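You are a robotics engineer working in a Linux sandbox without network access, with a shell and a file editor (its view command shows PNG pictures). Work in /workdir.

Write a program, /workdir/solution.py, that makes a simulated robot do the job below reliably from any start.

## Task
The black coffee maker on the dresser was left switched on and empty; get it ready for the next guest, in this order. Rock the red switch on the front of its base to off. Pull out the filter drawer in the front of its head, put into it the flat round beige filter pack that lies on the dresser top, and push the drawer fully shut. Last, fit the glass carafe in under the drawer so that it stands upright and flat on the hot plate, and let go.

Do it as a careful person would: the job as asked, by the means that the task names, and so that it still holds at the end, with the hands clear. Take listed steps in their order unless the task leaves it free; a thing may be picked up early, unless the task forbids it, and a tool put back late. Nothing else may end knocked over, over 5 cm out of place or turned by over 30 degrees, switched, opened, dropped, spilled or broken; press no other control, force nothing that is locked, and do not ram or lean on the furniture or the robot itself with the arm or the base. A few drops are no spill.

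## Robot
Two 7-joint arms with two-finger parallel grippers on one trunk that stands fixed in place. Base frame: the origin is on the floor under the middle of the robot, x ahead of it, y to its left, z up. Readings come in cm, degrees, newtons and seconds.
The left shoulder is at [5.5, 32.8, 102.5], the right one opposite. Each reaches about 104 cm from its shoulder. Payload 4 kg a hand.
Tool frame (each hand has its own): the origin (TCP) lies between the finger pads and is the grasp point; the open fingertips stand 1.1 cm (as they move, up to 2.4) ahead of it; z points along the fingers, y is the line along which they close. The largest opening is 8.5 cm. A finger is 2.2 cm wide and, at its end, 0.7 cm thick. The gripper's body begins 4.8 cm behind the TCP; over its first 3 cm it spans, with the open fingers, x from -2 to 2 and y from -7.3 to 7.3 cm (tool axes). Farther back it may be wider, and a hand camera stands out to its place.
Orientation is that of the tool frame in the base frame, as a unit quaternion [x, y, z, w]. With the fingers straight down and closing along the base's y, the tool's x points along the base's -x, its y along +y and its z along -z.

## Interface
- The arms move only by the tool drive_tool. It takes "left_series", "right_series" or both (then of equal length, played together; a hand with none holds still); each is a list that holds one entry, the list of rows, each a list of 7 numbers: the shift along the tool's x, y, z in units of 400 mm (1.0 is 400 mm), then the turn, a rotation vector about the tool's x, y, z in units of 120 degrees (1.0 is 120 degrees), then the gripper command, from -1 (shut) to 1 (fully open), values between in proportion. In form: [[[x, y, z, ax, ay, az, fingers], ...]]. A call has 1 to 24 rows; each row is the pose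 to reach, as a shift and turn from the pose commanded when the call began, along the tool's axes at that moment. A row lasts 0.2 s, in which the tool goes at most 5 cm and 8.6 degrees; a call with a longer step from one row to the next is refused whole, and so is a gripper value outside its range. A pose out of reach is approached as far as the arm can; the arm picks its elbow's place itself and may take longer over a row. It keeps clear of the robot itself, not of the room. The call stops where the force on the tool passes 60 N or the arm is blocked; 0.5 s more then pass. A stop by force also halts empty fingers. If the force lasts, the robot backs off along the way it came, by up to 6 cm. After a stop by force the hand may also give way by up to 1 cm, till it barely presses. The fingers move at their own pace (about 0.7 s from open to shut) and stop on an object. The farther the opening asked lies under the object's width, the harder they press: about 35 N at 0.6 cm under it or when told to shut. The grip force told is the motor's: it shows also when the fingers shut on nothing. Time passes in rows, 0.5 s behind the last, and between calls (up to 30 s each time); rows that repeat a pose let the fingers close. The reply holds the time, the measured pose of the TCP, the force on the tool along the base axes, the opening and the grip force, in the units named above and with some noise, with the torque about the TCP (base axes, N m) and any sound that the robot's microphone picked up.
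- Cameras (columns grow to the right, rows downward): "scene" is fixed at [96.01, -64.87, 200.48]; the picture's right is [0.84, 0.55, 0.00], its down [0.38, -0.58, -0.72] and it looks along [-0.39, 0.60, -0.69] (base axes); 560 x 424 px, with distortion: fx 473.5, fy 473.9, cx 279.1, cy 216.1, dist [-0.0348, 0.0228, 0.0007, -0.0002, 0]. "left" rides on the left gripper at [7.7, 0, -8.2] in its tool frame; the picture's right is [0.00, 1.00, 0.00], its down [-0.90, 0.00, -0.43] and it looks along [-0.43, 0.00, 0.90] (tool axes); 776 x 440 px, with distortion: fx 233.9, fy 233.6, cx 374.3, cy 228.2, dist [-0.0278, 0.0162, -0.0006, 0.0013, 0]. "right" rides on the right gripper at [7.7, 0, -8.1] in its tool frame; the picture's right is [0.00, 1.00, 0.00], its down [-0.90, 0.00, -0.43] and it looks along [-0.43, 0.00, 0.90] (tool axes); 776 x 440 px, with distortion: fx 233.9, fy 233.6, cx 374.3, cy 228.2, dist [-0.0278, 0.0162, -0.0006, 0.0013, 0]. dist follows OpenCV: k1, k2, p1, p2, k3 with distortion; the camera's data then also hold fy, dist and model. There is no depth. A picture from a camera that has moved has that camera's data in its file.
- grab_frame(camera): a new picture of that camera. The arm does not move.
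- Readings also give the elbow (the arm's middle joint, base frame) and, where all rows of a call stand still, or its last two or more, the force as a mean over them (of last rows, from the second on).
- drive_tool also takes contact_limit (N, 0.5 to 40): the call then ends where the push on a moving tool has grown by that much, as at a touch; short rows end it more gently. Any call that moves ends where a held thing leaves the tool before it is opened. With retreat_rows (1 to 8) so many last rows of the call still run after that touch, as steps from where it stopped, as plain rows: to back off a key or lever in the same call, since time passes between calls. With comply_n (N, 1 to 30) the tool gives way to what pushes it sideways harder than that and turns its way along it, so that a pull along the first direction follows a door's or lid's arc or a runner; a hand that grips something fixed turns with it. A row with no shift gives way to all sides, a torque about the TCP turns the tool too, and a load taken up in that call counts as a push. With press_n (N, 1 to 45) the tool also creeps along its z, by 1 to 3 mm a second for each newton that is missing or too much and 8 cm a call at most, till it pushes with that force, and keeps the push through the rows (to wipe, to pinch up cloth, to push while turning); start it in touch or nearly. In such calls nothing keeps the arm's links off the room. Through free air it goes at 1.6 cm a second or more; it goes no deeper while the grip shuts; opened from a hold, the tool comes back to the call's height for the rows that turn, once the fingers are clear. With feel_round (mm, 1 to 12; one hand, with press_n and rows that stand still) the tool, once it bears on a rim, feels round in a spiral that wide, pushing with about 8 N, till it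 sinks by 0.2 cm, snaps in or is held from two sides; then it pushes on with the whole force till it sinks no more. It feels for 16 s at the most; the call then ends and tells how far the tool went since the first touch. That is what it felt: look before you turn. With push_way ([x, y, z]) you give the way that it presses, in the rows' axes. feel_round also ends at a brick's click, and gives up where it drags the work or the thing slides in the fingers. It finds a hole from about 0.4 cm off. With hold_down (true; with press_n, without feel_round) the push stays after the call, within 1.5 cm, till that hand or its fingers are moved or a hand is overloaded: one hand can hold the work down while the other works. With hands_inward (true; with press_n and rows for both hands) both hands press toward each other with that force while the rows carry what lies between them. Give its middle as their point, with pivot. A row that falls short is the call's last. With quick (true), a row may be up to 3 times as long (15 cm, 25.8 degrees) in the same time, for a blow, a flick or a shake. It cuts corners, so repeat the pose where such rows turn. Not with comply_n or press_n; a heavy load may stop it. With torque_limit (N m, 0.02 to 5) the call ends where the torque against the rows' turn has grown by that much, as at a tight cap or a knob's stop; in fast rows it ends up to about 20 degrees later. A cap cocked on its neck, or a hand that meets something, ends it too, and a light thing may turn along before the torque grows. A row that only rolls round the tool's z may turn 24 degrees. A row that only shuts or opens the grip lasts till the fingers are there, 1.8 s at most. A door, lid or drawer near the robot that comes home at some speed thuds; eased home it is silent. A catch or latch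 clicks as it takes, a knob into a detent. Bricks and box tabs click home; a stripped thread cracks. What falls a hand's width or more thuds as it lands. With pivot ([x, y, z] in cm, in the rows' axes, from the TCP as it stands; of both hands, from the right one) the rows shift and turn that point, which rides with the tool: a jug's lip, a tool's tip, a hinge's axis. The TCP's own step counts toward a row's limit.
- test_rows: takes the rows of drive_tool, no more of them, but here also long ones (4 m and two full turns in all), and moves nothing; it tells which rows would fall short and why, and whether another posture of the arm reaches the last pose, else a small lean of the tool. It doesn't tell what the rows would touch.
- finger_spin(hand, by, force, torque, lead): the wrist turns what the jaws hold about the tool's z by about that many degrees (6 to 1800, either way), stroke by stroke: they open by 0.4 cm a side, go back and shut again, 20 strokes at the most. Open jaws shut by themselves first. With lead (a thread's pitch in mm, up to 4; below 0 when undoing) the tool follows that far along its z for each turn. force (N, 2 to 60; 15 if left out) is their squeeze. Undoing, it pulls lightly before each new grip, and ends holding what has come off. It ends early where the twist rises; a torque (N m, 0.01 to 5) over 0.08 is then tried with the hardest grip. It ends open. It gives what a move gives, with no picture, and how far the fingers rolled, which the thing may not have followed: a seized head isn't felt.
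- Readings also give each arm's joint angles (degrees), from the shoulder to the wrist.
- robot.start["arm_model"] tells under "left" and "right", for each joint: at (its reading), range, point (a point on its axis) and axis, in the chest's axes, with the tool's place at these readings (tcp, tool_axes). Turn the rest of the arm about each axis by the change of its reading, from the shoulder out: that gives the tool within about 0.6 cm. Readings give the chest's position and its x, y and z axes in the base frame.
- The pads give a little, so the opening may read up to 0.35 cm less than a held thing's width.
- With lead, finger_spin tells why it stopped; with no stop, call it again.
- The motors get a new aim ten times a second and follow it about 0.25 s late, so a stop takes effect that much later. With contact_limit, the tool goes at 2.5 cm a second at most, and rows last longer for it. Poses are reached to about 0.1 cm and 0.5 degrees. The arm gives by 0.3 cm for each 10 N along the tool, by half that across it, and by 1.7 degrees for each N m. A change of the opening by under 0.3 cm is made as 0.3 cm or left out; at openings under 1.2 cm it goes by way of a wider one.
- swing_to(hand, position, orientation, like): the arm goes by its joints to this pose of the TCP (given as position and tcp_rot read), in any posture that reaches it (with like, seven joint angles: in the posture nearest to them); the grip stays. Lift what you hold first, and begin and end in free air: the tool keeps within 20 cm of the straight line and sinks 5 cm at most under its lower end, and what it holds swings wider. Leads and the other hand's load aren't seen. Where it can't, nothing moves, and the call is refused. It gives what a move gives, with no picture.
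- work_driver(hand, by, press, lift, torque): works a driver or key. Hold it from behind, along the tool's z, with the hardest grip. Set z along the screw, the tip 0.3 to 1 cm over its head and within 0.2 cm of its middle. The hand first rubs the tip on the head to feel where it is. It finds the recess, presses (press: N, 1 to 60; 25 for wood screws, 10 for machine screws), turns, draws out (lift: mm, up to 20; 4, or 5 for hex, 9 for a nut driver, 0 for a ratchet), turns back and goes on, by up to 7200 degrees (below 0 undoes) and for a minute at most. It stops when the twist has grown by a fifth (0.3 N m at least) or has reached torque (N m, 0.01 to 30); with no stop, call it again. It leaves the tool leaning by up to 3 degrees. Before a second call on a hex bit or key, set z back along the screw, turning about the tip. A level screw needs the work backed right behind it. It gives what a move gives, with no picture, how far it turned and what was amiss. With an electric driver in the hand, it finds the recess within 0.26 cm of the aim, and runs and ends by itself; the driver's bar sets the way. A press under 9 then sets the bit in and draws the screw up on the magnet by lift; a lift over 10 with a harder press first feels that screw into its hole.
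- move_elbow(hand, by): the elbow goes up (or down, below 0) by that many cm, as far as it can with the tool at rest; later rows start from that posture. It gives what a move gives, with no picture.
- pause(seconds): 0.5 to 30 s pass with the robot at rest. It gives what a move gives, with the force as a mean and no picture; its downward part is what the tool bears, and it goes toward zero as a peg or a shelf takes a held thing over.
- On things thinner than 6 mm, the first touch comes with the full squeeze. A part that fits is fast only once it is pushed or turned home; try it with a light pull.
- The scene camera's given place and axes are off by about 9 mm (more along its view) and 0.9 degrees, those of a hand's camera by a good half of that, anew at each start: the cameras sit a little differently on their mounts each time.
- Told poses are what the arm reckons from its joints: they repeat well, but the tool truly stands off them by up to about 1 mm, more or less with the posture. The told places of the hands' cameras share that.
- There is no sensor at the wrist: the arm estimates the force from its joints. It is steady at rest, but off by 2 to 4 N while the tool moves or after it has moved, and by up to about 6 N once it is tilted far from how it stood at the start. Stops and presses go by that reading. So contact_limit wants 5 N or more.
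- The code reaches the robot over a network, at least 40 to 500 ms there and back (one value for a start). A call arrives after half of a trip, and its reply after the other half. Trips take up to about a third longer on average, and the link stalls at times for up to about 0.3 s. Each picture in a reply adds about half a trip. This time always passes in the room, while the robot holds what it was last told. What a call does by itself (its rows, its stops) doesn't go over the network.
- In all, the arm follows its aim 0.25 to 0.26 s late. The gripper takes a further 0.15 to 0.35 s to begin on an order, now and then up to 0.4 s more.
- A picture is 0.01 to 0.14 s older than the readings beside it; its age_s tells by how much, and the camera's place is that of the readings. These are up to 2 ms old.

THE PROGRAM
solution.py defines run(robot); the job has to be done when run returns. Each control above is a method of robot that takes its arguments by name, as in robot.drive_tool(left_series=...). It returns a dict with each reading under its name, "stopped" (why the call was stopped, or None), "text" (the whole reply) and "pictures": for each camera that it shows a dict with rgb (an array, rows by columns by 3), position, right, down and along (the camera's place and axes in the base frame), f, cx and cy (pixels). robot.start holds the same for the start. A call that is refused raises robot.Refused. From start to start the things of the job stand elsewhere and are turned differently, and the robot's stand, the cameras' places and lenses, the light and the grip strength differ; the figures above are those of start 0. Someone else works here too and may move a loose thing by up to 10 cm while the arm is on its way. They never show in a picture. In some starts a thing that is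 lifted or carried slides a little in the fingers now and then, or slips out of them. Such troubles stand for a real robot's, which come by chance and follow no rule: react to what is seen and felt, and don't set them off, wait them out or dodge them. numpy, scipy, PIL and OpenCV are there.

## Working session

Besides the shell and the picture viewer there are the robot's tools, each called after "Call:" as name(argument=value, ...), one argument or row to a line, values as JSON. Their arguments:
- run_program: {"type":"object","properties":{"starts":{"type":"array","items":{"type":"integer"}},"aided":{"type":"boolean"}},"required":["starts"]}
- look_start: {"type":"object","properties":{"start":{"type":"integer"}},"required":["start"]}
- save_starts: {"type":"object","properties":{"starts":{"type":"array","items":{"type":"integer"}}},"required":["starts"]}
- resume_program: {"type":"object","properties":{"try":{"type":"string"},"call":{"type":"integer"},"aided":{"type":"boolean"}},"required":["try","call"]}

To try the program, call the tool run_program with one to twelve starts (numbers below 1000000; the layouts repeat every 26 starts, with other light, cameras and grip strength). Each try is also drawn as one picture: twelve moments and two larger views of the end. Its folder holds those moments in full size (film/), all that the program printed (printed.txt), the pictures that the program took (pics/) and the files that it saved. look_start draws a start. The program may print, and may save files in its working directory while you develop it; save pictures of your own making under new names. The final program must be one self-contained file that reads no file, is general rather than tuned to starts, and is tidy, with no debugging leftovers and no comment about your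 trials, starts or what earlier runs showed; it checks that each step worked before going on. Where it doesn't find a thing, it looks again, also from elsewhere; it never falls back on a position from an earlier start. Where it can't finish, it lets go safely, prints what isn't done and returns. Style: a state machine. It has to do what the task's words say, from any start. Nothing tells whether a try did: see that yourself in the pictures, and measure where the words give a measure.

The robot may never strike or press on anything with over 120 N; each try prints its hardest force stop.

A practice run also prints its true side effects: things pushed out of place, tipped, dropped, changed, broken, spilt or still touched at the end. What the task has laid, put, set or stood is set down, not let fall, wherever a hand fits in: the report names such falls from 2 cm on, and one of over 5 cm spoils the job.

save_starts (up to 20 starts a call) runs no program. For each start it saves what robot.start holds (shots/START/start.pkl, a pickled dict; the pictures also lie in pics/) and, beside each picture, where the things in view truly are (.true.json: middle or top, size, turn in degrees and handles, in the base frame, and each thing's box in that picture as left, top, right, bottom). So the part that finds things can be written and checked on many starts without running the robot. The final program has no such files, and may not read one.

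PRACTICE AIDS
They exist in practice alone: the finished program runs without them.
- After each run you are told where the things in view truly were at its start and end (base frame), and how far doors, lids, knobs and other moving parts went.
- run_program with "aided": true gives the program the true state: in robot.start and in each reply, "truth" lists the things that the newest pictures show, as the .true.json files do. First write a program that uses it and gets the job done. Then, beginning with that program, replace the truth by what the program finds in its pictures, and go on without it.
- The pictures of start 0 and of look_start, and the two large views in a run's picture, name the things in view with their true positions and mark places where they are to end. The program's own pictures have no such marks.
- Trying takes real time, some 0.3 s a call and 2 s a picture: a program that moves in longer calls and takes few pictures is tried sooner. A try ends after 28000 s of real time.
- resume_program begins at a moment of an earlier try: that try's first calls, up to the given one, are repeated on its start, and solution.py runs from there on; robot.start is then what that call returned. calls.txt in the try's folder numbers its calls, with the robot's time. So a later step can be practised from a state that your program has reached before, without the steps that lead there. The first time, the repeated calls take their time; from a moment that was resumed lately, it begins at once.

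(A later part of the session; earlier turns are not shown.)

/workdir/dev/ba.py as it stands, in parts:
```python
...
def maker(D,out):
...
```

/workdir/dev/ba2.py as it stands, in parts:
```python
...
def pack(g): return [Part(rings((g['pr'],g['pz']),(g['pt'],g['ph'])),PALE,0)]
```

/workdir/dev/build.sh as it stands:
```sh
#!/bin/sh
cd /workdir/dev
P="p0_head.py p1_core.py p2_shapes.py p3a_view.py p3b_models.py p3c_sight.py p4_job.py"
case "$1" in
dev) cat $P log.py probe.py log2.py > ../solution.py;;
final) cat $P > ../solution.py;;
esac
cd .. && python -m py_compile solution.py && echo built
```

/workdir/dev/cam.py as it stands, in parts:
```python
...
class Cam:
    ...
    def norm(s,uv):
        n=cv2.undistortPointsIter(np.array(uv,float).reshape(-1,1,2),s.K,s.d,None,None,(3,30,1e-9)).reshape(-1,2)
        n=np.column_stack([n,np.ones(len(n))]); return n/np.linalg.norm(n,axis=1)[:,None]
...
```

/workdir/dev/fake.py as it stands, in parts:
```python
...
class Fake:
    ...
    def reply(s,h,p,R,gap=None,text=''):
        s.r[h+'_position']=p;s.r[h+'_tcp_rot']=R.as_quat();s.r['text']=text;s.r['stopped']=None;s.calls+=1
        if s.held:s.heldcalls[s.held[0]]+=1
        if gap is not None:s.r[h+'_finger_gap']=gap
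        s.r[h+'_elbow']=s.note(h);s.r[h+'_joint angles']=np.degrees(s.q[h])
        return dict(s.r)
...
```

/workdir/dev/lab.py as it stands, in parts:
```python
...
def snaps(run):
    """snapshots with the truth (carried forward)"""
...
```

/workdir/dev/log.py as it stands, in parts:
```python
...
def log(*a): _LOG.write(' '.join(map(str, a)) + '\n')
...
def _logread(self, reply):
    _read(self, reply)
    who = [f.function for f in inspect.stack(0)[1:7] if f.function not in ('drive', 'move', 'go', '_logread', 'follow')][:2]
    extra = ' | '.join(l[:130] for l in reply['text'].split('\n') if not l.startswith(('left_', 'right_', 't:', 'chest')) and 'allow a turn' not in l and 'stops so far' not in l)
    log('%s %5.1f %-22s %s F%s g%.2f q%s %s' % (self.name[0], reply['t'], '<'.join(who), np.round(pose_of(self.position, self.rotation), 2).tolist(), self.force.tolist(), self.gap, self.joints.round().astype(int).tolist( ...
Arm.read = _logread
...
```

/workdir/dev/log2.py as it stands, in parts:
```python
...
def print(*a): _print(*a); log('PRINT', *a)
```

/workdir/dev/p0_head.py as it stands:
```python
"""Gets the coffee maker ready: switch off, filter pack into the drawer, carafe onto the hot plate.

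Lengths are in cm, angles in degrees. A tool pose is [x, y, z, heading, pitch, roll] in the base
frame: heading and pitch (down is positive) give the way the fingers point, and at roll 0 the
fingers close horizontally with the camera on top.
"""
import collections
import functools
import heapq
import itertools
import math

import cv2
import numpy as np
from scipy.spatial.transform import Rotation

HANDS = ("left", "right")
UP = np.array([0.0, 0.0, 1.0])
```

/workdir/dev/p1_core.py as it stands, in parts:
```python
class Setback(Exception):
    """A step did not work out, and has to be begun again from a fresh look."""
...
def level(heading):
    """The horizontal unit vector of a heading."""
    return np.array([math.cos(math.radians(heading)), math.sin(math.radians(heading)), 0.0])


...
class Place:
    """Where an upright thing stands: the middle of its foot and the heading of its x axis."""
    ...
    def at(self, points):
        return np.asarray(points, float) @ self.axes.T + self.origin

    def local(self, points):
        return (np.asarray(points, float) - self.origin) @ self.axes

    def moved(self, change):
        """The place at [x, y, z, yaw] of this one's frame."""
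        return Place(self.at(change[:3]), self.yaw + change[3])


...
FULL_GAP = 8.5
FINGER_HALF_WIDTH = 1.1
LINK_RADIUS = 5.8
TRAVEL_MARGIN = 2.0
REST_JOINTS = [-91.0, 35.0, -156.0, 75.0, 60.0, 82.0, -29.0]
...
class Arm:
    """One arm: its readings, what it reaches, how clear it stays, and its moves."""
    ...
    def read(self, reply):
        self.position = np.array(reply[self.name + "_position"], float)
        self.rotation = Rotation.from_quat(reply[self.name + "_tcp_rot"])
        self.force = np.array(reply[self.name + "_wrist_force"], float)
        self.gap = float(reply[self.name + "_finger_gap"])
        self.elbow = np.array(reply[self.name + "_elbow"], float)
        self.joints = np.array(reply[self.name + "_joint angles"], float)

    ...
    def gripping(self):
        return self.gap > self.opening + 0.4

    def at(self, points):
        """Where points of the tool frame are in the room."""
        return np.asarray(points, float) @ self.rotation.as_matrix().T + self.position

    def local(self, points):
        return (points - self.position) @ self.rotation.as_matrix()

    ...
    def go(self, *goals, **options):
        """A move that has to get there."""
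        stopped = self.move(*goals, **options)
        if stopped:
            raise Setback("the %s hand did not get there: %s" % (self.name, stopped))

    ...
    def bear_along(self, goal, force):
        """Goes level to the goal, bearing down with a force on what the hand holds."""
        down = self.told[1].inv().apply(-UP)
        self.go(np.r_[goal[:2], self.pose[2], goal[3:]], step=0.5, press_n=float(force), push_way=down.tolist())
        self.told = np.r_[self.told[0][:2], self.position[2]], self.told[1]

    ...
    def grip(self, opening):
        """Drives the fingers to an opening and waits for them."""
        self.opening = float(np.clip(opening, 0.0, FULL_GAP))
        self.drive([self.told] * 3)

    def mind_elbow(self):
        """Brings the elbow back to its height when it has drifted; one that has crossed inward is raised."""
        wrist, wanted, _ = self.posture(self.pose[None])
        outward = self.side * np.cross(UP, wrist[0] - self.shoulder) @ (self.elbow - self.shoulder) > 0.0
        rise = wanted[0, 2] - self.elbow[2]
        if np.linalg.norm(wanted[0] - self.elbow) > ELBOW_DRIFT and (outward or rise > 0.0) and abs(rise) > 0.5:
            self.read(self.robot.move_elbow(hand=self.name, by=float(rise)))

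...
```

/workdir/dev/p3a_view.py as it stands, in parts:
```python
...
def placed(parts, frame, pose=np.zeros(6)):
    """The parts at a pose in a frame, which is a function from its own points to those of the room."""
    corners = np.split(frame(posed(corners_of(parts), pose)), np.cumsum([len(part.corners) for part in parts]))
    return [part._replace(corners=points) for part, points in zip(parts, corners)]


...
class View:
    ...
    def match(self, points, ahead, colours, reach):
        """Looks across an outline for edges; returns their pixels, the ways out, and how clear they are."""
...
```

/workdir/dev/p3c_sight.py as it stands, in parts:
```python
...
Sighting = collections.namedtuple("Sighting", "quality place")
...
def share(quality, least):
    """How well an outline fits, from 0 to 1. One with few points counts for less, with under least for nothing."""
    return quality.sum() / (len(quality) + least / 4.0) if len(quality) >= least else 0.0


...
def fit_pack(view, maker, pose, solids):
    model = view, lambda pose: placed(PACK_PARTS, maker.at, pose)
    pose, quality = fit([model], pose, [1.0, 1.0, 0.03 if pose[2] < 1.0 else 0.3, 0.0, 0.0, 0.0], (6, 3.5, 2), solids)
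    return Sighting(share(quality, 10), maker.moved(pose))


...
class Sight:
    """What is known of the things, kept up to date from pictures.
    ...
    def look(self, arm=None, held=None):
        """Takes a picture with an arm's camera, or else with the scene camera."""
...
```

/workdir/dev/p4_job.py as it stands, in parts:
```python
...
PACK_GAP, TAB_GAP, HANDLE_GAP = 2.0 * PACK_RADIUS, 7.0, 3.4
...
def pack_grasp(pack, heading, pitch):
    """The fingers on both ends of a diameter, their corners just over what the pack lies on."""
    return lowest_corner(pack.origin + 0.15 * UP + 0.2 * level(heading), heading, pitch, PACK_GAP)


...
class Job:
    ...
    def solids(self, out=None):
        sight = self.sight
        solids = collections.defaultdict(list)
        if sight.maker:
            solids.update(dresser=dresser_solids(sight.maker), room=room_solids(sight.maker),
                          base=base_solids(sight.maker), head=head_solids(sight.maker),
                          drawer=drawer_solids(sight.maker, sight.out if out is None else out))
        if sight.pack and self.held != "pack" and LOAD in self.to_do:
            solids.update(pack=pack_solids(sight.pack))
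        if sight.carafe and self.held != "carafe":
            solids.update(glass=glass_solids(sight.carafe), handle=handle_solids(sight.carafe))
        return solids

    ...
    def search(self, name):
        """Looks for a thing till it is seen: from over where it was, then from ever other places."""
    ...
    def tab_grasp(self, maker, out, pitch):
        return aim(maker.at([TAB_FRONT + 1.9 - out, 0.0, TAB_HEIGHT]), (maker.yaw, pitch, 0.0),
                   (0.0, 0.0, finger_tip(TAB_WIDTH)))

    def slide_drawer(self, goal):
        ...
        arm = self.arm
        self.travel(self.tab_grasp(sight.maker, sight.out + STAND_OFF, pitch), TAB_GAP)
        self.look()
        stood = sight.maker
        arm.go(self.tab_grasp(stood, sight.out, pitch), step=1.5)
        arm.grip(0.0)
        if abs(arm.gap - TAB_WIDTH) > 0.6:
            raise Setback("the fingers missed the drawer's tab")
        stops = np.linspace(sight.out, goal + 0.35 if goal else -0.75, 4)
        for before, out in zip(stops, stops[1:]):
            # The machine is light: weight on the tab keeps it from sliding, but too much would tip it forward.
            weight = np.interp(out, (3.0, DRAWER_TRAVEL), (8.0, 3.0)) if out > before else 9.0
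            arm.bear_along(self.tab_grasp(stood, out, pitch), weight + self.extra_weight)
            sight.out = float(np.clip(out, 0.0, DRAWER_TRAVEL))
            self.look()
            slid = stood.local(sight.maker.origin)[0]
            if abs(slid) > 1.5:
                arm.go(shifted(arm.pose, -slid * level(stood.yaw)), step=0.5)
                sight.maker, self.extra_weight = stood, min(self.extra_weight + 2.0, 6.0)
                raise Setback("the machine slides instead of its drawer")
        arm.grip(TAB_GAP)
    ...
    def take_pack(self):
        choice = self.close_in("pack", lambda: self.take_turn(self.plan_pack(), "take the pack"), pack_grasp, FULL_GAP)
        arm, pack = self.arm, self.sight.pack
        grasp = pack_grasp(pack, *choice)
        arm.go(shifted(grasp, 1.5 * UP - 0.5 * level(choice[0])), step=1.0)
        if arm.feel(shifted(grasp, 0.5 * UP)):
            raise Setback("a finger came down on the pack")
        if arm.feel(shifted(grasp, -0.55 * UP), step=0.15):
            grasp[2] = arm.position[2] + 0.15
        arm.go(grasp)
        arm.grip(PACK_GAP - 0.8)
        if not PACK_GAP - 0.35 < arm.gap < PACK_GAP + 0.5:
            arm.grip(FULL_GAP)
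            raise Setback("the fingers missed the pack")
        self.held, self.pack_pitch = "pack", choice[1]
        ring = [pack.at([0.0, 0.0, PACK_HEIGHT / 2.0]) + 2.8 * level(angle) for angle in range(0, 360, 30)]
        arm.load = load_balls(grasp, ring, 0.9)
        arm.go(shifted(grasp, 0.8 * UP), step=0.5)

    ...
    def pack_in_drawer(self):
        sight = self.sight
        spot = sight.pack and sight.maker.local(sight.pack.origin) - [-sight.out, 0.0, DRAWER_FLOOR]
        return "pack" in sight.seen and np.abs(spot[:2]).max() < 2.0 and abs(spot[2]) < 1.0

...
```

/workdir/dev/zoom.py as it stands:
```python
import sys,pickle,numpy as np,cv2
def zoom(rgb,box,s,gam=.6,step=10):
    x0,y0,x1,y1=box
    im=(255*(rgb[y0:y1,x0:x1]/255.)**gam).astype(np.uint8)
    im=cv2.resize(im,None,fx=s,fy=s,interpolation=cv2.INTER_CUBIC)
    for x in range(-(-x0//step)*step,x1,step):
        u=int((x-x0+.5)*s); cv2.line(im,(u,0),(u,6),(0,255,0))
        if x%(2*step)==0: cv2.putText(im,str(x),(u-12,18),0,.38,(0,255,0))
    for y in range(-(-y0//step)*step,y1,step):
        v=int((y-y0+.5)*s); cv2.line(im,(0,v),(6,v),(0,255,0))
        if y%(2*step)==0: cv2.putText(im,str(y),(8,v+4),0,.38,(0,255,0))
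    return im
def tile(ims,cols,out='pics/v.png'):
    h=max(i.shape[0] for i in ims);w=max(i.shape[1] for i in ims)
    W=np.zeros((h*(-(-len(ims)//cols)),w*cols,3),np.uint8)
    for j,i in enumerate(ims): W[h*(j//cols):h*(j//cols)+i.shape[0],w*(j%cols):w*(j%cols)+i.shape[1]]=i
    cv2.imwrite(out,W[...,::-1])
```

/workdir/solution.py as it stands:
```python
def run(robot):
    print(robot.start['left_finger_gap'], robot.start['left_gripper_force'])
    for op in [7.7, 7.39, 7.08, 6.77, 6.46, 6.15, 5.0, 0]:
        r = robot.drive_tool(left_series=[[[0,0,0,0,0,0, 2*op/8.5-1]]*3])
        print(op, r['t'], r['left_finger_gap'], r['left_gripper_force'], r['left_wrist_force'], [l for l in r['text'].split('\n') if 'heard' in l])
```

View /workdir/pics/v.png

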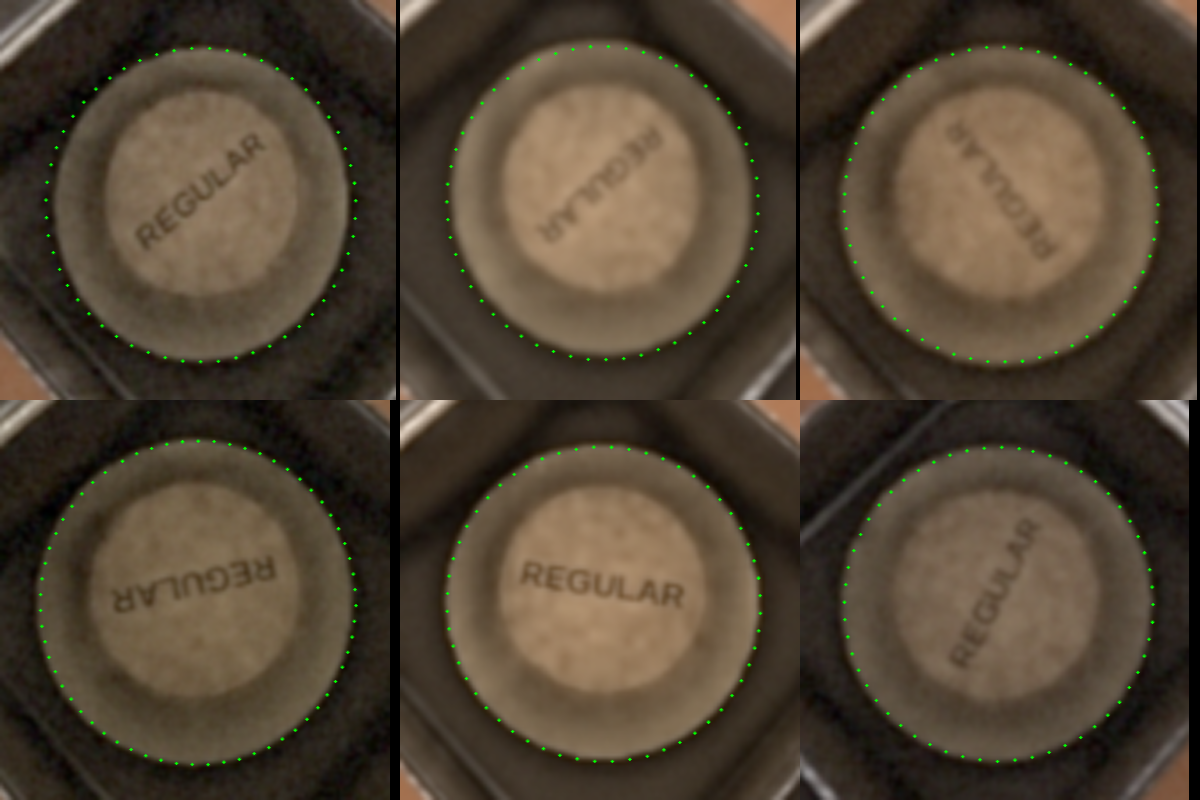

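```bash
cd /workdir; OMP_NUM_THREADS=1 python - <<'E'
import re,os,numpy as np
for run in sorted(os.listdir('runs')):
    if not ('020'<=run[:3]<='023'): continue
    try: lines=open(f'runs/{run}/log.txt').read().split('\n')
    except Exception: continue
    out=[];cur=None;M=None
    for i,l in enumerate(lines):
        m=re.match(r'[lr] +([\d.]+) (\S+) +(\[.*?\]) F(\[.*?\]) g([\d.]+)',l)
        if m:
            who=m.group(2);F=eval(m.group(4));g=float(m.group(5))
            if who=='grip<slide_drawer' and g<5.5: cur='pre %.1f grip %.1f:'%(prevF[2],F[2]);M0=M
            elif who.startswith('bear_along') and cur: cur+=' (%.0f,%.0f)'%(F[0],F[2])
            elif who=='grip<slide_drawer' and cur: out.append(cur+' post %.1f'%F[2]);cur=None
            prevF=F
        m=re.match(r'TRUTH (\S+) maker \[(.*?)\] (\S+) (\S+) .* dr (\S+)',l)
        if m:
            M=[float(x) for x in m.group(2).split()]
            if cur: cur+='%.1f'%(M[0]-M0[0])+('' if m.group(4) in('0','None') else 'T'+m.group(4))
    print(run[:3],run[9:],' | '.join(out))
E
```

```text
020 10 pre -4.6 grip -4.8: (-0,8)-0.1 (2,5)-0.1 (2,3)-0.2T1 post -3.1 | pre -3.3 grip -2.9: (-8,10)0.0 (-8,9)0.1 (-8,8)0.1 post -4.7 | pre -4.2 grip -5.3: (-4,8)0.0 (-5,7)0.0 (-7,9)0.0 post -5.1 | pre -2.1 grip -2.0: (-0,8)0.0 (-4,8)0.0 (-5,8)0.0 post -2.2 | pre -5.3 grip -5.4: (-1,9)0.0 (-6,8)0.0 (-6,8)0.0 post -4.7 | pre -4.0 grip -3.1: (-0,8)0.0 (-4,7)0.0 (-5,8)0.0 post -3.9 | pre -4.3 grip -3.5: (-0,8)0.0 (-3,8)0.0 (-5,9)0.0 post -4.1 | pre -4.5 grip -4.4: (-1,10)0.0 (-5,8)0.0 (-6,9)0.0 post -2.9
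020 24 pre -1.0 grip -1.2: (2,7)0.0 (1,6)-0.1 (3,2)-0.1 post -1.5 | pre -0.4 grip -0.1: (-5,9)0.0 (-4,9)0.0 (-4,8)0.0 post -0.5
020 3 pre 2.5 grip 2.4: (1,7)0.0 (1,6)-0.1 (4,5)-0.1 post 1.0 | pre 0.2 grip 0.5: (-4,8)0.0 (-4,10)0.0 (-6,9)0.0 post 1.1
020 6 pre 2.1 grip 2.4: (7,8)-0.1 (4,4)-0.1 (7,2)-0.2 post 2.6 | pre 2.7 grip 5.6: (1,9)0.0 (1,11)0.0 (2,10)0.1 post 3.0
020 7 pre -1.2 grip -0.9: (-0,8)-0.1 (1,5)-0.1 (1,4)-0.2 post -0.3 | pre -1.9 grip -1.8: (-5,10)0.0 (-5,8)0.0 (-6,10)0.0 post -0.9
020 9 pre -0.2 grip 0.3: (3,7)-0.1 (4,6)-0.1 (4,3)-0.2 post 0.7 | pre 0.2 grip 0.0: (-2,9)0.0 (-2,7)0.0 (-2,8)0.0 post 0.0
021 0 
021 22 
021 6 
022 0 pre 2.3 grip 2.3: (3,8)0.0 (4,5)-0.1 (6,4)-0.2 post 2.7 | pre 2.5 grip 3.0: (-2,8)0.0 (-2,8)0.1 (-5,8)0.3 post 1.8
022 6 pre 3.2 grip 3.1: (3,7)-0.1 (3,6)-0.1 (4,3)-0.2 post 2.7 | pre 2.4 grip 2.6: (-1,9)0.1 (1,11)0.1 (-1,10)0.5 post 4.6
023 22 pre -1.4 grip -1.1: (-1,9)0.0 (-1,5)0.0 (2,4)0.0 post -0.7 | pre -1.5 grip -2.3: (-4,7)-0.1 (-5,7)-0.1 (-5,10)0.3 post -0.3
023 27 pre 3.8 grip 4.0: (4,8)0.0 (4,5)-0.1 (6,3)-0.1 post 5.3 | pre 4.5 grip 4.7: (-2,9)1.1 (-4,7)1.1 (-3,9)1.1 post 4.2 | pre 3.3 grip 3.2: (-2,7)0.2 (-4,8)0.2 (-3,8)0.3 post 2.8
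023 28 pre 7.4 grip 7.5: (4,6)0.0 (4,2)-0.2 (4,3)-0.2 post 6.9 | pre 7.4 grip 7.5: (-0,8)0.0 (-1,8)0.0 (-4,8)0.7 post 8.3
023 30 pre -0.4 grip 0.0: (5,6)0.0 (4,8)-0.1 (3,4)-0.2 post -0.5
023 34 pre 1.5 grip 1.8: (3,6)-0.1 (3,6)-0.2 (2,5)-0.2 post 2.4 | pre 1.3 grip 1.9: (-2,10)0.0 (-3,8)0.1 (-3,9)0.3 post 0.6
023 37 pre 1.0 grip -0.4: (7,9)0.0 (7,6)-0.1 (8,2)-0.1 post 0.5 | pre 1.2 grip 2.1: (-4,9)0.3 (-5,9)0.3 (-5,9)0.4 post 0.6
023 38 pre -1.9 grip -1.8: (4,8)0.0 (5,5)-0.1 (5,4)-0.2 post -1.8 | pre -2.3 grip -2.1: (0,9)0.0 (-1,8)0.0 (-8,7)0.1 post -1.0
023 39 pre 3.5 grip 3.6: (2,7)-0.1 (2,4)-0.1 (0,3)-0.2 post 3.3 | pre 1.8 grip 1.4: (-5,10)0.0 (-5,10)0.1 (-5,10)0.5 post 3.7
```

```bash
cd /workdir/dev; python - <<'E'
import re
def sub(f,a,b,n=1):
    s=open(f).read();assert s.count(a)==n,(f,a,s.count(a));open(f,'w').write(s.replace(a,b))
f='p1_core.py'
sub(f,'''        self.gap = float(reply[self.name + "_finger_gap"])
''','''        self.gap = float(reply[self.name + "_finger_gap"])
        self.squeeze = float(reply[self.name + "_gripper_force"])
''')
sub(f,'return self.gap > self.opening + 0.4','return self.squeeze > TOUCH_SQUEEZE and self.gap > 0.4')
sub(f,'''FINGER_HALF_WIDTH = 1.1
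''','''FINGER_HALF_WIDTH = 1.1
TOUCH_SQUEEZE, LIGHT_PINCH = 1.5, 0.4
''')
sub(f,'''    def mind_elbow(self):''','''    def pinch(self, widest, narrowest):
        """Shuts the fingers bit by bit till they touch a soft thing, then just enough to hold it."""
        for opening in np.arange(widest, narrowest, -0.32):
            self.grip(opening)
            if self.gripping:
                width = self.gap
                self.grip(width + 0.3)
                self.grip(width - LIGHT_PINCH)
                break

    def mind_elbow(self):''')
sub(f,'''        """Goes level to the goal, bearing down with a force on what the hand holds."""
        down = self.told[1].inv().apply(-UP)
        self.go(np.r_[goal[:2], self.pose[2], goal[3:]], step=0.5, press_n=float(force), push_way=down.tolist())''',
'''        """Goes level to the goal, bearing down on what the hand holds till the force reads so much."""
        down = self.told[1].inv().apply(-UP).tolist()
        self.go(np.r_[goal[:2], self.pose[2], goal[3:]], step=0.5, press_n=max(float(force), 1.0), push_way=down)''')
f='p4_job.py'
sub(f,'0.15 * UP + 0.2 * level(heading)','0.15 * UP + 0.6 * level(heading)')
sub(f,'''        arm.grip(PACK_GAP - 0.8)
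        if not PACK_GAP - 0.35 < arm.gap < PACK_GAP + 0.5:''','''        arm.pinch(PACK_GAP + 0.6, PACK_GAP - 0.9)
        if not arm.gripping or arm.gap > PACK_GAP + 0.5:''')
sub(f,'''        stops = np.linspace(sight.out, goal + 0.35 if goal else -0.75, 4)
''','''        stops, unloaded, slid = np.linspace(sight.out, goal + 0.35 if goal else -0.65, 4), arm.force[2], 0.0
''')
sub(f,'arm.bear_along(self.tab_grasp(stood, out, pitch), weight + self.extra_weight)','arm.bear_along(self.tab_grasp(stood, out - slid, pitch), unloaded + weight + self.extra_weight)')
sub(f,'''        sight = self.sight
        spot = sight.pack and sight.maker.local(sight.pack.origin) - [-sight.out, 0.0, DRAWER_FLOOR]
        return "pack" in sight.seen and np.abs(spot[:2]).max() < 2.0 and abs(spot[2]) < 1.0
''','''        """Whether the pack lies in the drawer. If it is thought to, it has to show there."""
        sight = self.sight

        def off_floor():
            return np.abs(sight.maker.local(sight.pack.origin) - [-sight.out, 0.0, DRAWER_FLOOR])
        if sight.pack is None or (off_floor()[2] < 3.0 and "pack" not in sight.seen):
            self.search("pack")
        if off_floor()[2] < 3.0 and off_floor().max() > 2.0:
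            sight.pack = None
            raise Setback("the pack lies askew in the drawer")
        return off_floor()[2] < 3.0
''')
sub(f,'''        sight = self.sight
        if sight.pack is None:
            self.search("pack")
        if not self.pack_in_drawer():''','''        sight = self.sight
        if not self.pack_in_drawer():''')
f='p3c_sight.py'
sub(f,'''    model = view, lambda pose: placed(PACK_PARTS, maker.at, pose)
    pose, quality = fit([model], pose, [1.0, 1.0, 0.03 if pose[2] < 1.0 else 0.3, 0.0, 0.0, 0.0], (6, 3.5, 2), solids)
    return Sighting(share(quality, 10), maker.moved(pose))
''','''    """The pack is soft, so its outline may be a little oval."""
    def parts(numbers):
        along, across, skew = numbers[3:]
        oval = np.array([[1.0 + along, skew, 0.0], [skew, 1.0 + across, 0.0], UP])
        return placed(PACK_PARTS, lambda points: maker.at(points @ oval + numbers[:3]))
    spread = [1.0, 1.0, 0.03 if pose[2] < 1.0 else 0.3, 0.008, 0.008, 0.006]
    numbers, quality = fit([(view, parts)], np.r_[pose[:3], np.zeros(3)], spread, (6, 3.5, 2), solids)
    return Sighting(share(quality, 10), Place(maker.at(numbers[:3])))
''')
sub('log.py',"g%.2f q%s %s' %","g%.2f/%.0f q%s %s' %")
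sub('log.py',"self.gap, self.joints","self.gap, self.squeeze, self.joints")
E
cat > relook.py <<'E'
"""repeat logged looks from their own 'before' state"""
exec(open('/workdir/dev/lab.py').read())
class R:
    def grab_frame(s,camera): return {'pictures':{camera:s.d['pic']}}
def relook(d):
    r=R();r.d=d;S=Sight(r);arm=Arm.__new__(Arm)
    for k,v in d['before'].items():
        setattr(S,k,Place(v[:3],v[3]) if k in('maker','pack','carafe') and v is not None else v)
    if d['cam']!='scene': arm.name=d['cam'];arm.position=d['position'];arm.rotation=Rotation.from_quat(d['quat']);arm.gap=d['gap']
    Q.clear();S.look(None if d['cam']=='scene' else arm,d['held']);return S
E
cat > /tmp/t.py <<'E'
exec(open('/workdir/dev/relook.py').read())
import re
for run in sys.argv[1:]:
    old={int(l[5:7]):l for l in open(f'runs/{run}/log.txt') if l.startswith('LOOK')}
    row=[]
    for i,d in enumerate(snaps(run)[:32]):
        if d['held'] or 'calibrate' in d['tag']: continue
        S=relook(d);o=re.search(r' p(\d\.\d\d)',old[i])
        row.append('%d:%s>%.2f'%(i,o and o.group(1),Q.get('p',0))+('(%.2f)'%np.linalg.norm((S.pack.origin-d['P'].origin)[:2]) if 'pack' in S.seen else ''))
    print(run,' '.join(row),flush=True)
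E
cd ..; export OMP_NUM_THREADS=1; python /tmp/t.py 023_start30 023_start38 023_start37 023_start27 > /tmp/a.txt & python /tmp/t.py 023_start22 023_start28 023_start34 023_start39; wait; cat /tmp/a.txt
```

```text
023_start22 0:None>0.00 1:None>0.00 2:None>0.00 3:0.86>0.87(0.36) 7:0.30>0.30 8:0.98>0.98(0.08) 9:0.92>0.91(0.07) 10:0.45>0.45 11:0.61>0.61 15:0.96>0.97(0.07) 16:0.98>0.98(0.10) 17:1.03>1.03(0.06) 18:1.02>1.03(0.04) 19:0.10>0.10 20:0.24>0.29 21:0.23>0.22 22:0.26>0.27 23:0.92>0.92(0.09) 24:1.03>1.03(0.06) 25:1.04>1.04(0.05) 27:1.04>1.04(0.05) 28:0.32>0.28 29:0.44>0.44 30:0.17>0.17 31:0.42>0.33
023_start28 0:0.83>0.84(0.19) 1:0.97>0.97(0.48) 5:0.25>0.24 6:0.99>0.99(0.01) 7:0.99>1.00(0.02) 8:0.10>0.10 9:0.39>0.29 10:0.23>0.22 11:0.16>0.20 12:0.90>0.90(0.01) 13:1.02>1.02(0.05) 14:1.03>1.03(0.02) 15:1.04>1.05(0.03) 17:1.04>1.04(0.07) 18:0.10>0.10 19:0.41>0.41 20:0.10>0.10 21:0.36>0.36 22:0.32>0.32 23:0.26>0.26 24:0.31>0.29 25:0.15>0.15 26:0.23>0.24
023_start34 0:0.75>0.75(0.62) 1:0.97>0.97(0.45) 5:0.99>0.99(0.05) 6:1.01>1.00(0.10) 7:1.01>1.00(0.12) 8:0.10>0.10 9:0.26>0.26 10:0.28>0.28 11:0.92>0.92(0.08) 12:0.95>0.96(0.09) 13:0.99>1.01(0.12) 14:1.02>1.04(0.05) 15:1.04>1.04(0.06) 17:1.04>1.04(0.07) 18:0.34>0.31 19:0.34>0.30 20:0.41>0.37 21:0.39>0.40 22:0.23>0.24 23:0.42>0.32 24:0.24>0.26 25:0.24>0.25 26:0.22>0.22
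023_start39 0:0.84>0.85(0.51) 1:0.89>0.88(0.13) 5:0.99>0.99(0.08) 6:1.00>1.00(0.09) 7:1.00>1.00(0.10) 8:0.10>0.10 9:0.23>0.23 10:0.25>0.25 11:0.92>0.92(0.10) 12:1.01>1.01(0.12) 13:1.03>1.03(0.12) 14:1.04>1.05(0.10) 15:1.03>1.04(0.09) 17:1.04>1.04(0.08) 18:0.76>0.74(0.74) 19:0.20>0.20 20:0.24>0.24 21:0.28>0.28 22:0.26>0.25 26:0.43>0.41 27:0.44>0.48 28:0.36>0.35
023_start30 0:0.32>0.31 1:0.88>0.88(0.07) 5:0.90>0.90(0.07) 6:1.01>1.01(0.05) 7:1.02>1.01(0.05) 8:0.10>0.10 9:0.10>0.10 10:0.41>0.42 11:0.25>0.28 12:0.97>0.96(0.04) 13:1.03>1.03(0.07) 14:1.04>1.04(0.05) 15:1.04>1.04(0.03) 16:0.68>0.63 17:0.62>0.63 18:0.63>0.63 19:0.73>0.74(0.24) 20:0.67>0.66 21:0.63>0.64 22:0.60>0.60 23:0.67>0.63 24:0.68>0.64 25:0.73>0.73(0.35) 26:0.65>0.65 27:0.61>0.62 28:0.58>0.58 29:0.67>0.67 30:0.64>0.64 31:0.74>0.75(0.29)
023_start38 0:0.87>0.88(0.18) 1:0.98>0.98(0.55) 5:0.16>0.18 6:1.02>1.01(0.10) 7:1.02>1.02(0.09) 8:0.17>0.16 9:0.31>0.30 10:0.20>0.24 11:0.10>0.10 12:0.32>0.30 13:1.03>1.03(0.02) 14:1.03>1.04(0.01) 15:1.04>1.04(0.01) 17:0.65>0.69(0.05) 18:0.67>0.35 19:0.40>0.40 20:0.29>0.36 21:0.40>0.46 22:0.34>0.30 23:0.29>0.28 24:0.28>0.28 25:0.28>0.30 26:0.34>0.34 27:0.26>0.28 28:0.28>0.30 29:0.38>0.35 30:0.37>0.35 31:0.28>0.28
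023_start37 0:0.80>0.81(0.17) 1:0.86>0.86(0.99) 5:0.24>0.25 6:1.02>1.01(0.01) 7:1.01>1.01(0.01) 8:0.12>0.12 9:0.18>0.16 10:0.35>0.20 11:0.47>0.50 12:0.33>0.32 13:0.97>0.98(0.01) 14:0.99>1.03(0.01) 15:1.00>1.02(0.02) 17:0.70>0.76(0.14) 18:0.10>0.10 19:0.45>0.45 20:0.15>0.15 21:0.53>0.50 22:0.25>0.25 26:0.35>0.31 27:0.39>0.41 28:0.40>0.43
023_start27 0:0.82>0.84(0.16) 1:0.94>0.94(0.16) 5:0.21>0.23 6:1.00>1.00(0.10) 7:1.00>1.00(0.12) 8:0.10>0.10 9:0.20>0.19 10:0.10>0.10 11:0.24>0.24 12:0.29>0.30 13:0.96>0.98(0.14) 14:0.92>1.00(0.12) 15:0.95>1.02(0.13) 17:0.99>0.98(0.10) 18:0.36>0.27 19:0.28>0.28 20:0.20>0.20 21:0.29>0.24 22:0.34>0.31 23:0.22>0.22 24:0.53>0.48 25:0.21>0.21 26:0.17>0.17 27:0.31>0.30 28:0.40>0.38 29:0.28>0.28 30:0.31>0.30
```

```bash
cd /workdir; sed -i 's/0.008, 0.008, 0.006\]/0.025, 0.025, 0.02]/' dev/p3c_sight.py; export OMP_NUM_THREADS=1; python /tmp/t.py 023_start30 023_start38 023_start37 023_start27 > /tmp/a.txt & python /tmp/t.py 023_start22 023_start28 023_start34 023_start39; wait; cat /tmp/a.txt
```

```text
023_start22 0:None>0.00 1:None>0.00 2:None>0.00 3:0.86>0.89(0.36) 7:0.30>0.30 8:0.98>0.99(0.08) 9:0.92>0.93(0.07) 10:0.45>0.45 11:0.61>0.61 15:0.96>0.99(0.08) 16:0.98>0.98(0.10) 17:1.03>1.03(0.06) 18:1.02>1.03(0.05) 19:0.10>0.10 20:0.24>0.28 21:0.23>0.21 22:0.26>0.27 23:0.92>0.92(0.09) 24:1.03>1.04(0.06) 25:1.04>1.04(0.05) 27:1.04>1.04(0.05) 28:0.32>0.33 29:0.44>0.44 30:0.17>0.17 31:0.42>0.34
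023_start28 0:0.83>0.84(0.19) 1:0.97>0.98(0.47) 5:0.25>0.24 6:0.99>1.00(0.01) 7:0.99>1.00(0.02) 8:0.10>0.10 9:0.39>0.29 10:0.23>0.23 11:0.16>0.20 12:0.90>0.90(0.01) 13:1.02>1.03(0.05) 14:1.03>1.04(0.02) 15:1.04>1.05(0.03) 17:1.04>1.04(0.06) 18:0.10>0.10 19:0.41>0.41 20:0.10>0.10 21:0.36>0.36 22:0.32>0.32 23:0.26>0.26 24:0.31>0.29 25:0.15>0.15 26:0.23>0.24
023_start34 0:0.75>0.79(0.64) 1:0.97>0.97(0.45) 5:0.99>1.00(0.06) 6:1.01>1.00(0.10) 7:1.01>1.01(0.11) 8:0.10>0.10 9:0.26>0.26 10:0.28>0.28 11:0.92>0.92(0.08) 12:0.95>1.01(0.10) 13:0.99>1.03(0.12) 14:1.02>1.05(0.04) 15:1.04>1.05(0.06) 17:1.04>1.04(0.06) 18:0.34>0.32 19:0.34>0.31 20:0.41>0.37 21:0.39>0.41 22:0.23>0.23 23:0.42>0.37 24:0.24>0.26 25:0.24>0.25 26:0.22>0.23
023_start39 0:0.84>0.86(0.50) 1:0.89>0.91(0.17) 5:0.99>1.00(0.08) 6:1.00>1.00(0.09) 7:1.00>0.99(0.10) 8:0.10>0.10 9:0.23>0.23 10:0.25>0.25 11:0.92>0.92(0.09) 12:1.01>1.01(0.12) 13:1.03>1.03(0.12) 14:1.04>1.05(0.10) 15:1.03>1.04(0.09) 17:1.04>1.04(0.08) 18:0.76>0.75(0.74) 19:0.20>0.21 20:0.24>0.24 21:0.28>0.28 22:0.26>0.25 26:0.43>0.48 27:0.44>0.46 28:0.36>0.35
023_start30 0:0.32>0.31 1:0.88>0.89(0.07) 5:0.90>0.90(0.07) 6:1.01>1.01(0.05) 7:1.02>1.02(0.05) 8:0.10>0.10 9:0.10>0.10 10:0.41>0.43 11:0.25>0.29 12:0.97>0.97(0.04) 13:1.03>1.03(0.07) 14:1.04>1.05(0.05) 15:1.04>1.05(0.03) 16:0.68>0.88(0.05) 17:0.62>1.02(0.02) 18:0.63>1.01(0.02) 19:0.73>0.85(0.18) 20:0.67>0.88(0.06) 21:0.63>1.02(0.05) 22:0.60>1.04(0.05) 23:0.67>0.89(0.10) 24:0.68>0.88(0.09) 25:0.73>0.83(0.24) 26:0.65>0.87(0.09) 27:0.61>1.01(0.07) 28:0.58>1.03(0.08) 29:0.67>0.88(0.11) 30:0.64>0.88(0.12) 31:0.74>0.84(0.17)
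023_start38 0:0.87>0.89(0.18) 1:0.98>0.99(0.55) 5:0.16>0.18 6:1.02>1.01(0.10) 7:1.02>1.02(0.08) 8:0.17>0.17 9:0.31>0.30 10:0.20>0.25 11:0.10>0.10 12:0.32>0.30 13:1.03>1.03(0.02) 14:1.03>1.04(0.01) 15:1.04>1.05(0.01) 17:0.65>1.03(0.06) 18:0.67>0.35 19:0.40>0.40 20:0.29>0.35 21:0.40>0.46 22:0.34>0.30 23:0.29>0.28 24:0.28>0.29 25:0.28>0.30 26:0.34>0.34 27:0.26>0.29 28:0.28>0.30 29:0.38>0.34 30:0.37>0.35 31:0.28>0.25
023_start37 0:0.80>0.85(0.18) 1:0.86>0.91(1.01) 5:0.24>0.25 6:1.02>1.01(0.01) 7:1.01>1.01(0.01) 8:0.12>0.13 9:0.18>0.16 10:0.35>0.21 11:0.47>0.50 12:0.33>0.34 13:0.97>1.02(0.02) 14:0.99>1.04(0.01) 15:1.00>1.04(0.02) 17:0.70>1.02(0.14) 18:0.10>0.10 19:0.45>0.44 20:0.15>0.15 21:0.53>0.51 22:0.25>0.23 26:0.35>0.28 27:0.39>0.40 28:0.40>0.43
023_start27 0:0.82>0.84(0.16) 1:0.94>0.95(0.16) 5:0.21>0.21 6:1.00>1.00(0.10) 7:1.00>1.00(0.12) 8:0.10>0.10 9:0.20>0.22 10:0.10>0.10 11:0.24>0.25 12:0.29>0.28 13:0.96>1.02(0.15) 14:0.92>1.04(0.13) 15:0.95>1.04(0.14) 17:0.99>0.99(0.10) 18:0.36>0.26 19:0.28>0.27 20:0.20>0.21 21:0.29>0.24 22:0.34>0.31 23:0.22>0.22 24:0.53>0.48 25:0.21>0.21 26:0.17>0.17 27:0.31>0.30 28:0.40>0.37 29:0.28>0.28 30:0.31>0.31
```

```bash
cd /workdir; dev/build.sh dev; awk 'length>120{print FILENAME": "FNR}' dev/p[0-4]*.py; OMP_NUM_THREADS=1 timeout 500 python dev/fake.py - 0 3 9 22 2>&1 | tail -8
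```

```text
built
dev/p3c_sight.py: 207
0 [-14.   6.] [ -2. -26.] 51 call3 Sl0 Dl Pl-20/30 Pl-20/30 Pl-20/30 sw Pl-20/30 Pl-20/30 Pl-20/30 sw Pl-20/30 y51 | 34 looks 127s 5s load_pack: the fingers missed the pack / load_pack: the fingers missed the pack / load_pack: the fingers missed the pack / load_pack: the fingers missed the pack / load_pack: the fingers missed the pack / load_pack: the fingers missed the pack / load_pack: the
3 [-19.  10.] [  5. -18.] -83 call3 Sl0 Dl Pl-20/30 Pl-20/30 Pl-20/30 sw Pl-20/30 Pl-20/30 Pl-20/30 sw Pl-20/30 y-83 | 34 looks 123s 5s load_pack: the fingers missed the pack / load_pack: the fingers missed the pack / load_pack: the fingers missed the pack / load_pack: the fingers missed the pack / load_pack: the fingers missed the pack / load_pack: the fingers missed the pack / load_pack: the
9 [-13.   3.] [-22. -11.] 97 call3 Sl-30 Pl-20/30 Pl-20/30 Pl-20/30 sw Pl-20/30 Pl-20/30 Pl-20/30 sw Pl-20/30 y97 | 29 looks 116s 5s shift_pack: the fingers missed the pack / shift_pack: the fingers missed the pack / shift_pack: the fingers missed the pack / shift_pack: the fingers missed the pack / shift_pack: the fingers missed the pack / shift_pack: the fingers missed the pack / shift_pa
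22 [-14.  11.] [-15. -25.] 12 calr3 Sr-45 Dr Pr-15/30 Pr-15/30 Pr-15/30 sw Pr-15/30 Pr-15/30 Pr-15/30 sw Pr-15/30 y12 | 27 looks 111s 3s load_pack: the fingers missed the pack / load_pack: the fingers missed the pack / load_pack: the fingers missed the pack / load_pack: the fingers missed the pack / load_pack: the fingers missed the pack / load_pack: the fingers missed the pack / load_pack: the
```

```bash
cd /workdir; cat dev/fake.py; sed -n 203,209p dev/p3c_sight.py
```

```text
"""Kinematic stand-in for the robot: checks the planning on all layouts without the simulator."""
import sys,pickle,time,os,numpy as np
os.chdir('/tmp')
src=''.join(open('/workdir/dev/'+f).read() for f in('p0_head.py','p1_core.py','p2_shapes.py','p4_job.py'))
exec(src)
sys.path.insert(0,'/workdir/dev')
from kin import Kin
import warnings; warnings.filterwarnings('ignore')
class Fake:
    class Refused(Exception): pass
    def __init__(s,n,jit=None):
        s.start=pickle.load(open(f'/workdir/shots/{n}/start.pkl','rb'))
        import json,glob
        d={t['name']:t for t in json.load(open(glob.glob(f'/workdir/shots/{n}/**/*scene.true.json',recursive=True)[0]))['things']} if 0 else {t['name']:t for t in load_truth(n)}
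        h=d['coffee maker hot plate'];c=d['coffee carafe'];p=d['regular coffee filter pack']
        s.M=Place(np.array(h['top'])-[0,0,2.5],h['yaw']+90);s.C=Place(np.array(c['centre'])-[0,0,4.9]+2.08*level(c['yaw']),c['yaw']);s.P=Place(np.array(p['centre'])-[0,0,.7])
        if jit is not None:
            rng=np.random.default_rng(jit*100+n)
            for _ in range(1000):
                P=Place(s.P.origin+level(rng.uniform(0,360))*rng.uniform(0,10)*(jit%2));C=Place(s.C.origin+level(rng.uniform(0,360))*rng.uniform(3,10)*(1-jit%2),s.C.yaw+(rng.uniform(0,360) if jit>=10 else 0))
                ob=base_solids(s.M)+room_solids(s.M);pl,cl=s.M.local(P.origin),s.M.local(C.origin)
                if min(o.distance(P.origin+UP) for o in ob+glass_solids(C))>4.5 and min(o.distance(C.origin+UP) for o in ob)>6 and min(o.distance(C.at([-8.6,0,2])) for o in ob)>1.5 and pl[0]>-24 and cl[0]>-23.5 and cl[1]>-37: s.P,s.C=P,C;break
        s.r=dict(s.start);s.out=0;s.on=True;s.job=None;s.held=None;s.ev=[];s.rows=0;s.minc=9
        s.K={h:Kin(s.start['arm_model'][h]) for h in HANDS};s.q={h:np.radians(s.start[h+'_joint angles']) for h in HANDS};s.Q=[];s.calls=0;s.elb=0;s.heldcalls={'P':0,'C':0,'D':0}
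    def note(s,h):
        e=s.K[h].fk(s.q[h])[2][3];s.Q.append(np.r_[np.degrees(s.q[h]),e[2],abs(e[1])]);return e
    def reply(s,h,p,R,gap=None,text=''):
        s.r[h+'_position']=p;s.r[h+'_tcp_rot']=R.as_quat();s.r['text']=text;s.r['stopped']=None;s.calls+=1
        if s.held:s.heldcalls[s.held[0]]+=1
        if gap is not None:s.r[h+'_finger_gap']=gap
        s.r[h+'_elbow']=s.note(h);s.r[h+'_joint angles']=np.degrees(s.q[h])
        return dict(s.r)
    def move_elbow(s,hand,by):
        k=s.K[hand];q=s.q[hand];p,R,P,A=k.fk(q);goal=P[3][2]+by;s.elb+=1
        for _ in range(150):
            pp,RR,P,A=k.fk(q);n=np.linalg.svd(np.vstack([np.cross(A,pp-P).T/100,A.T]))[2][-1]
            dz=np.cross(A[:3],P[3]-P[:3])[:,2]@n[:3]
            q2,ok=k.ik(p,R,q+.04*n*np.sign(dz*by),margin=0,it=5);z=k.fk(q2)[2][3][2]
            if not ok or (z-P[3][2])*by<=0:break
            q=q2
            if (z-goal)*by>0:break
        s.q[hand]=q;return s.reply(hand,np.array(s.r[hand+'_position']),Rotation.from_quat(s.r[hand+'_tcp_rot']))
    def swing_to(s,hand,position,orientation,like):
        R=Rotation.from_quat(orientation);s.q[hand],ok=s.K[hand].ik(np.array(position),R.as_matrix(),np.radians(like));assert ok
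        s.ev.append('sw') if len(s.ev) else s.Q.clear();return s.reply(hand,np.array(position),R)
    def step(s,h,p,R):
        k=s.K[h];q=s.q[h];R=R.as_matrix()
        for it in range(12):
            pp,RR,P,A=k.fk(q);e=np.r_[(p-pp)/100,Rotation.from_matrix(R@RR.T).as_rotvec()]
            if np.abs(e).max()<1.5e-3:break
            J=np.vstack([np.cross(A,pp-P).T/100,A.T]);free=np.ones(7)
            for _ in range(2):
                Jf=J*free;dq=Jf.T@np.linalg.solve(Jf@Jf.T+1e-5*np.eye(6),e);blk=(q+dq<k.lo)|(q+dq>k.hi)
                if not blk.any():break
                free[blk]=0
            q=np.clip(q+dq*min(1,.15/np.abs(dq).max()),k.lo,k.hi)
        s.q[h]=q;s.note(h);return np.abs(e).max()<8e-3
    def drive_tool(s,**k):
        h='left' if 'left_series' in k else 'right';rows=np.array(k[h+'_series'][0]);s.rows+=len(rows)
        st=np.diff(np.vstack([np.zeros(7),rows]),axis=0);assert np.linalg.norm(st[:,:3],axis=1).max()*40<5 and np.linalg.norm(st[:,3:6],axis=1).max()*120<8.6
        p0=np.array(s.r[h+'_position']);R0=Rotation.from_quat(s.r[h+'_tcp_rot']);r=rows[-1]
        text=''
        for r in rows:
            if not s.step(h,p0+R0.apply(r[:3]*40),R0*Rotation.from_rotvec(r[3:6]*120,degrees=True)): text='out of reach';s.ev.append('OOR%s'%np.degrees(s.q[h]).round().astype(int));break
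        p=p0+R0.apply(r[:3]*40);R=R0*Rotation.from_rotvec(r[3:6]*120,degrees=True);gap=(r[6]+1)/2*8.5

        tip=p+R.apply([0,0,1.5]);l=s.M.local(tip)
        if s.held and s.held[2]==h:
            n,w=s.held[:2]
            if gap>w:
                if n=='P' and s.M.local(s.P.origin)[2]>10:s.P=Place(np.r_[s.P.origin[:2],s.M.origin[2]+14.7])
                s.held=None
            else:
                gap=w
                if n=='P':s.P=Place(p+R.apply(s.held[3]))
                elif n=='C':s.C=Place(p+R.apply(s.held[3]),pose_of(p,R)[3]+s.held[4])
                else:s.out=float(np.clip(-5.9-l[0],0,10))
        elif gap<s.r[h+'_finger_gap']-.2:
            if gap<7 and np.linalg.norm(tip-s.P.origin)<2:s.held=('P',7.1,h,R.inv().apply(s.P.origin-p));gap=7.1;s.ev.append('P'+h[0]+'%d/%d'%tuple(pose_of(p,R)[3:5].round()))
            elif gap<1 and min(np.linalg.norm(tip-s.C.at(HANDLE_GRIP)),np.linalg.norm(tip-s.C.at([-7.25,0,9])))<1:s.held=('C',1.15,h,R.inv().apply(s.C.origin-p),s.C.yaw-pose_of(p,R)[3]);gap=1.15;s.ev.append('C'+h[0]+'%d/%d s%d'%(*pose_of(p,R)[3:5].round(),round(wrap(-s.held[4]))))
            elif gap<5 and np.linalg.norm(l-[-5.9-s.out,0,17.2])<1.5:s.held=('D',5,h);gap=5;s.ev.append('D'+h[0])
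        if not s.held and gap<.1:
            if np.linalg.norm(l-[-7.5,-4,2.9])<1.3 and s.on:s.on=False;s.ev.append('S'+h[0]+'%d'%pose_of(p,R)[3].round())
            if 0:s.out=min(s.out,max(0,-7.8-l[0]-.9))
        if s.held and s.held[0]=='P' and abs(l[2]-17.5)<1.5 and abs(l[0]+10)<2 and s.ev[-1][0]!='E':s.ev.append('E%d/%d'%tuple(pose_of(p,R)[3:5].round()))
        return s.reply(h,p,R,gap,text)
def load_truth(n):
    import json,glob
    j=json.load(open(glob.glob(f'/workdir/shots/{n}/**/*scene*.true.json',recursive=True)[0]))
    return j if isinstance(j,list) else j['things']
class Sight:
    def __init__(s,r): s.r=r;s.maker=s.pack=s.carafe=None;s.out=0;s.seen=set();s.found=set();s.calibrated=set();s.looks=0;s.survey=None;s.hang=None
    def look(s,a=None,held=None):
        r=s.r;s.maker,s.pack,s.carafe,s.out,s.lamp_on=r.M,r.P,r.C,r.out,r.on;s.seen={'pack','carafe','maker','glass'};s.found=s.seen;s.looks+=1
        if s.survey is not None:
            s.survey.append(0)
            if len(s.survey)==1:r.ev.append('')
            r.ev[-1]='cal%s%d'%(a.name[0],len(s.survey))
if __name__=='__main__':
    jit=int(sys.argv[1]) if len(sys.argv)>1 and sys.argv[1]!='-' else None
    for n in (map(int,sys.argv[2:]) if len(sys.argv)>2 else range(26)):
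        r=Fake(n,jit);pl=r.M.local(r.P.origin)[:2].round();cl=r.M.local(r.C.origin)[:2].round();cy=round(wrap(r.C.yaw-r.M.yaw));r.job=Job(r);t=time.time()
        import io,contextlib
        o=io.StringIO()
        with contextlib.redirect_stdout(o): r.job.run()
        Q=np.array(r.Q).round().astype(int)
        if os.environ.get('Q'): print(n,'q1',Q[:,0].min(),Q[:,0].max(),'q2',Q[:,1].min(),'q3',Q[:,2].min(),Q[:,2].max(),'q5',abs(Q[:,4]).max(),'q6',Q[:,5].min(),Q[:,5].max(),'q7',abs(Q[:,6]).max(),'ez',Q[:,7].min(),'ey',Q[:,8].min(),'calls',r.calls,r.elb,r.heldcalls['P'],r.heldcalls['C'],o.getvalue().replace('The coffee maker is ready.\n','').replace('\n',' / ')[:80],[e for e in r.ev if 'OOR' in e][:1],flush=True);continue
        print(n,pl,cl,cy,' '.join(r.ev),'y%d'%wrap(r.C.yaw-r.M.yaw),'| %d looks %.0fs %.0fs'%(r.job.sight.looks,r.rows*.2,time.time()-t),o.getvalue().replace('The coffee maker is ready.\n','').replace('\n',' / ')[:260],flush=True)
                if out != self.out:
                    self.out, best = out, fit_maker(view, best.place, out, spread, solids)
        if clear_view and best.quality > MAKER_FITS:
            self.seen.add("maker")
            if not calibrated or best.quality > MAKER_FITS + 0.13 or math.dist(best.place.origin, self.maker.origin) > 1:
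                self.maker = best.place
```

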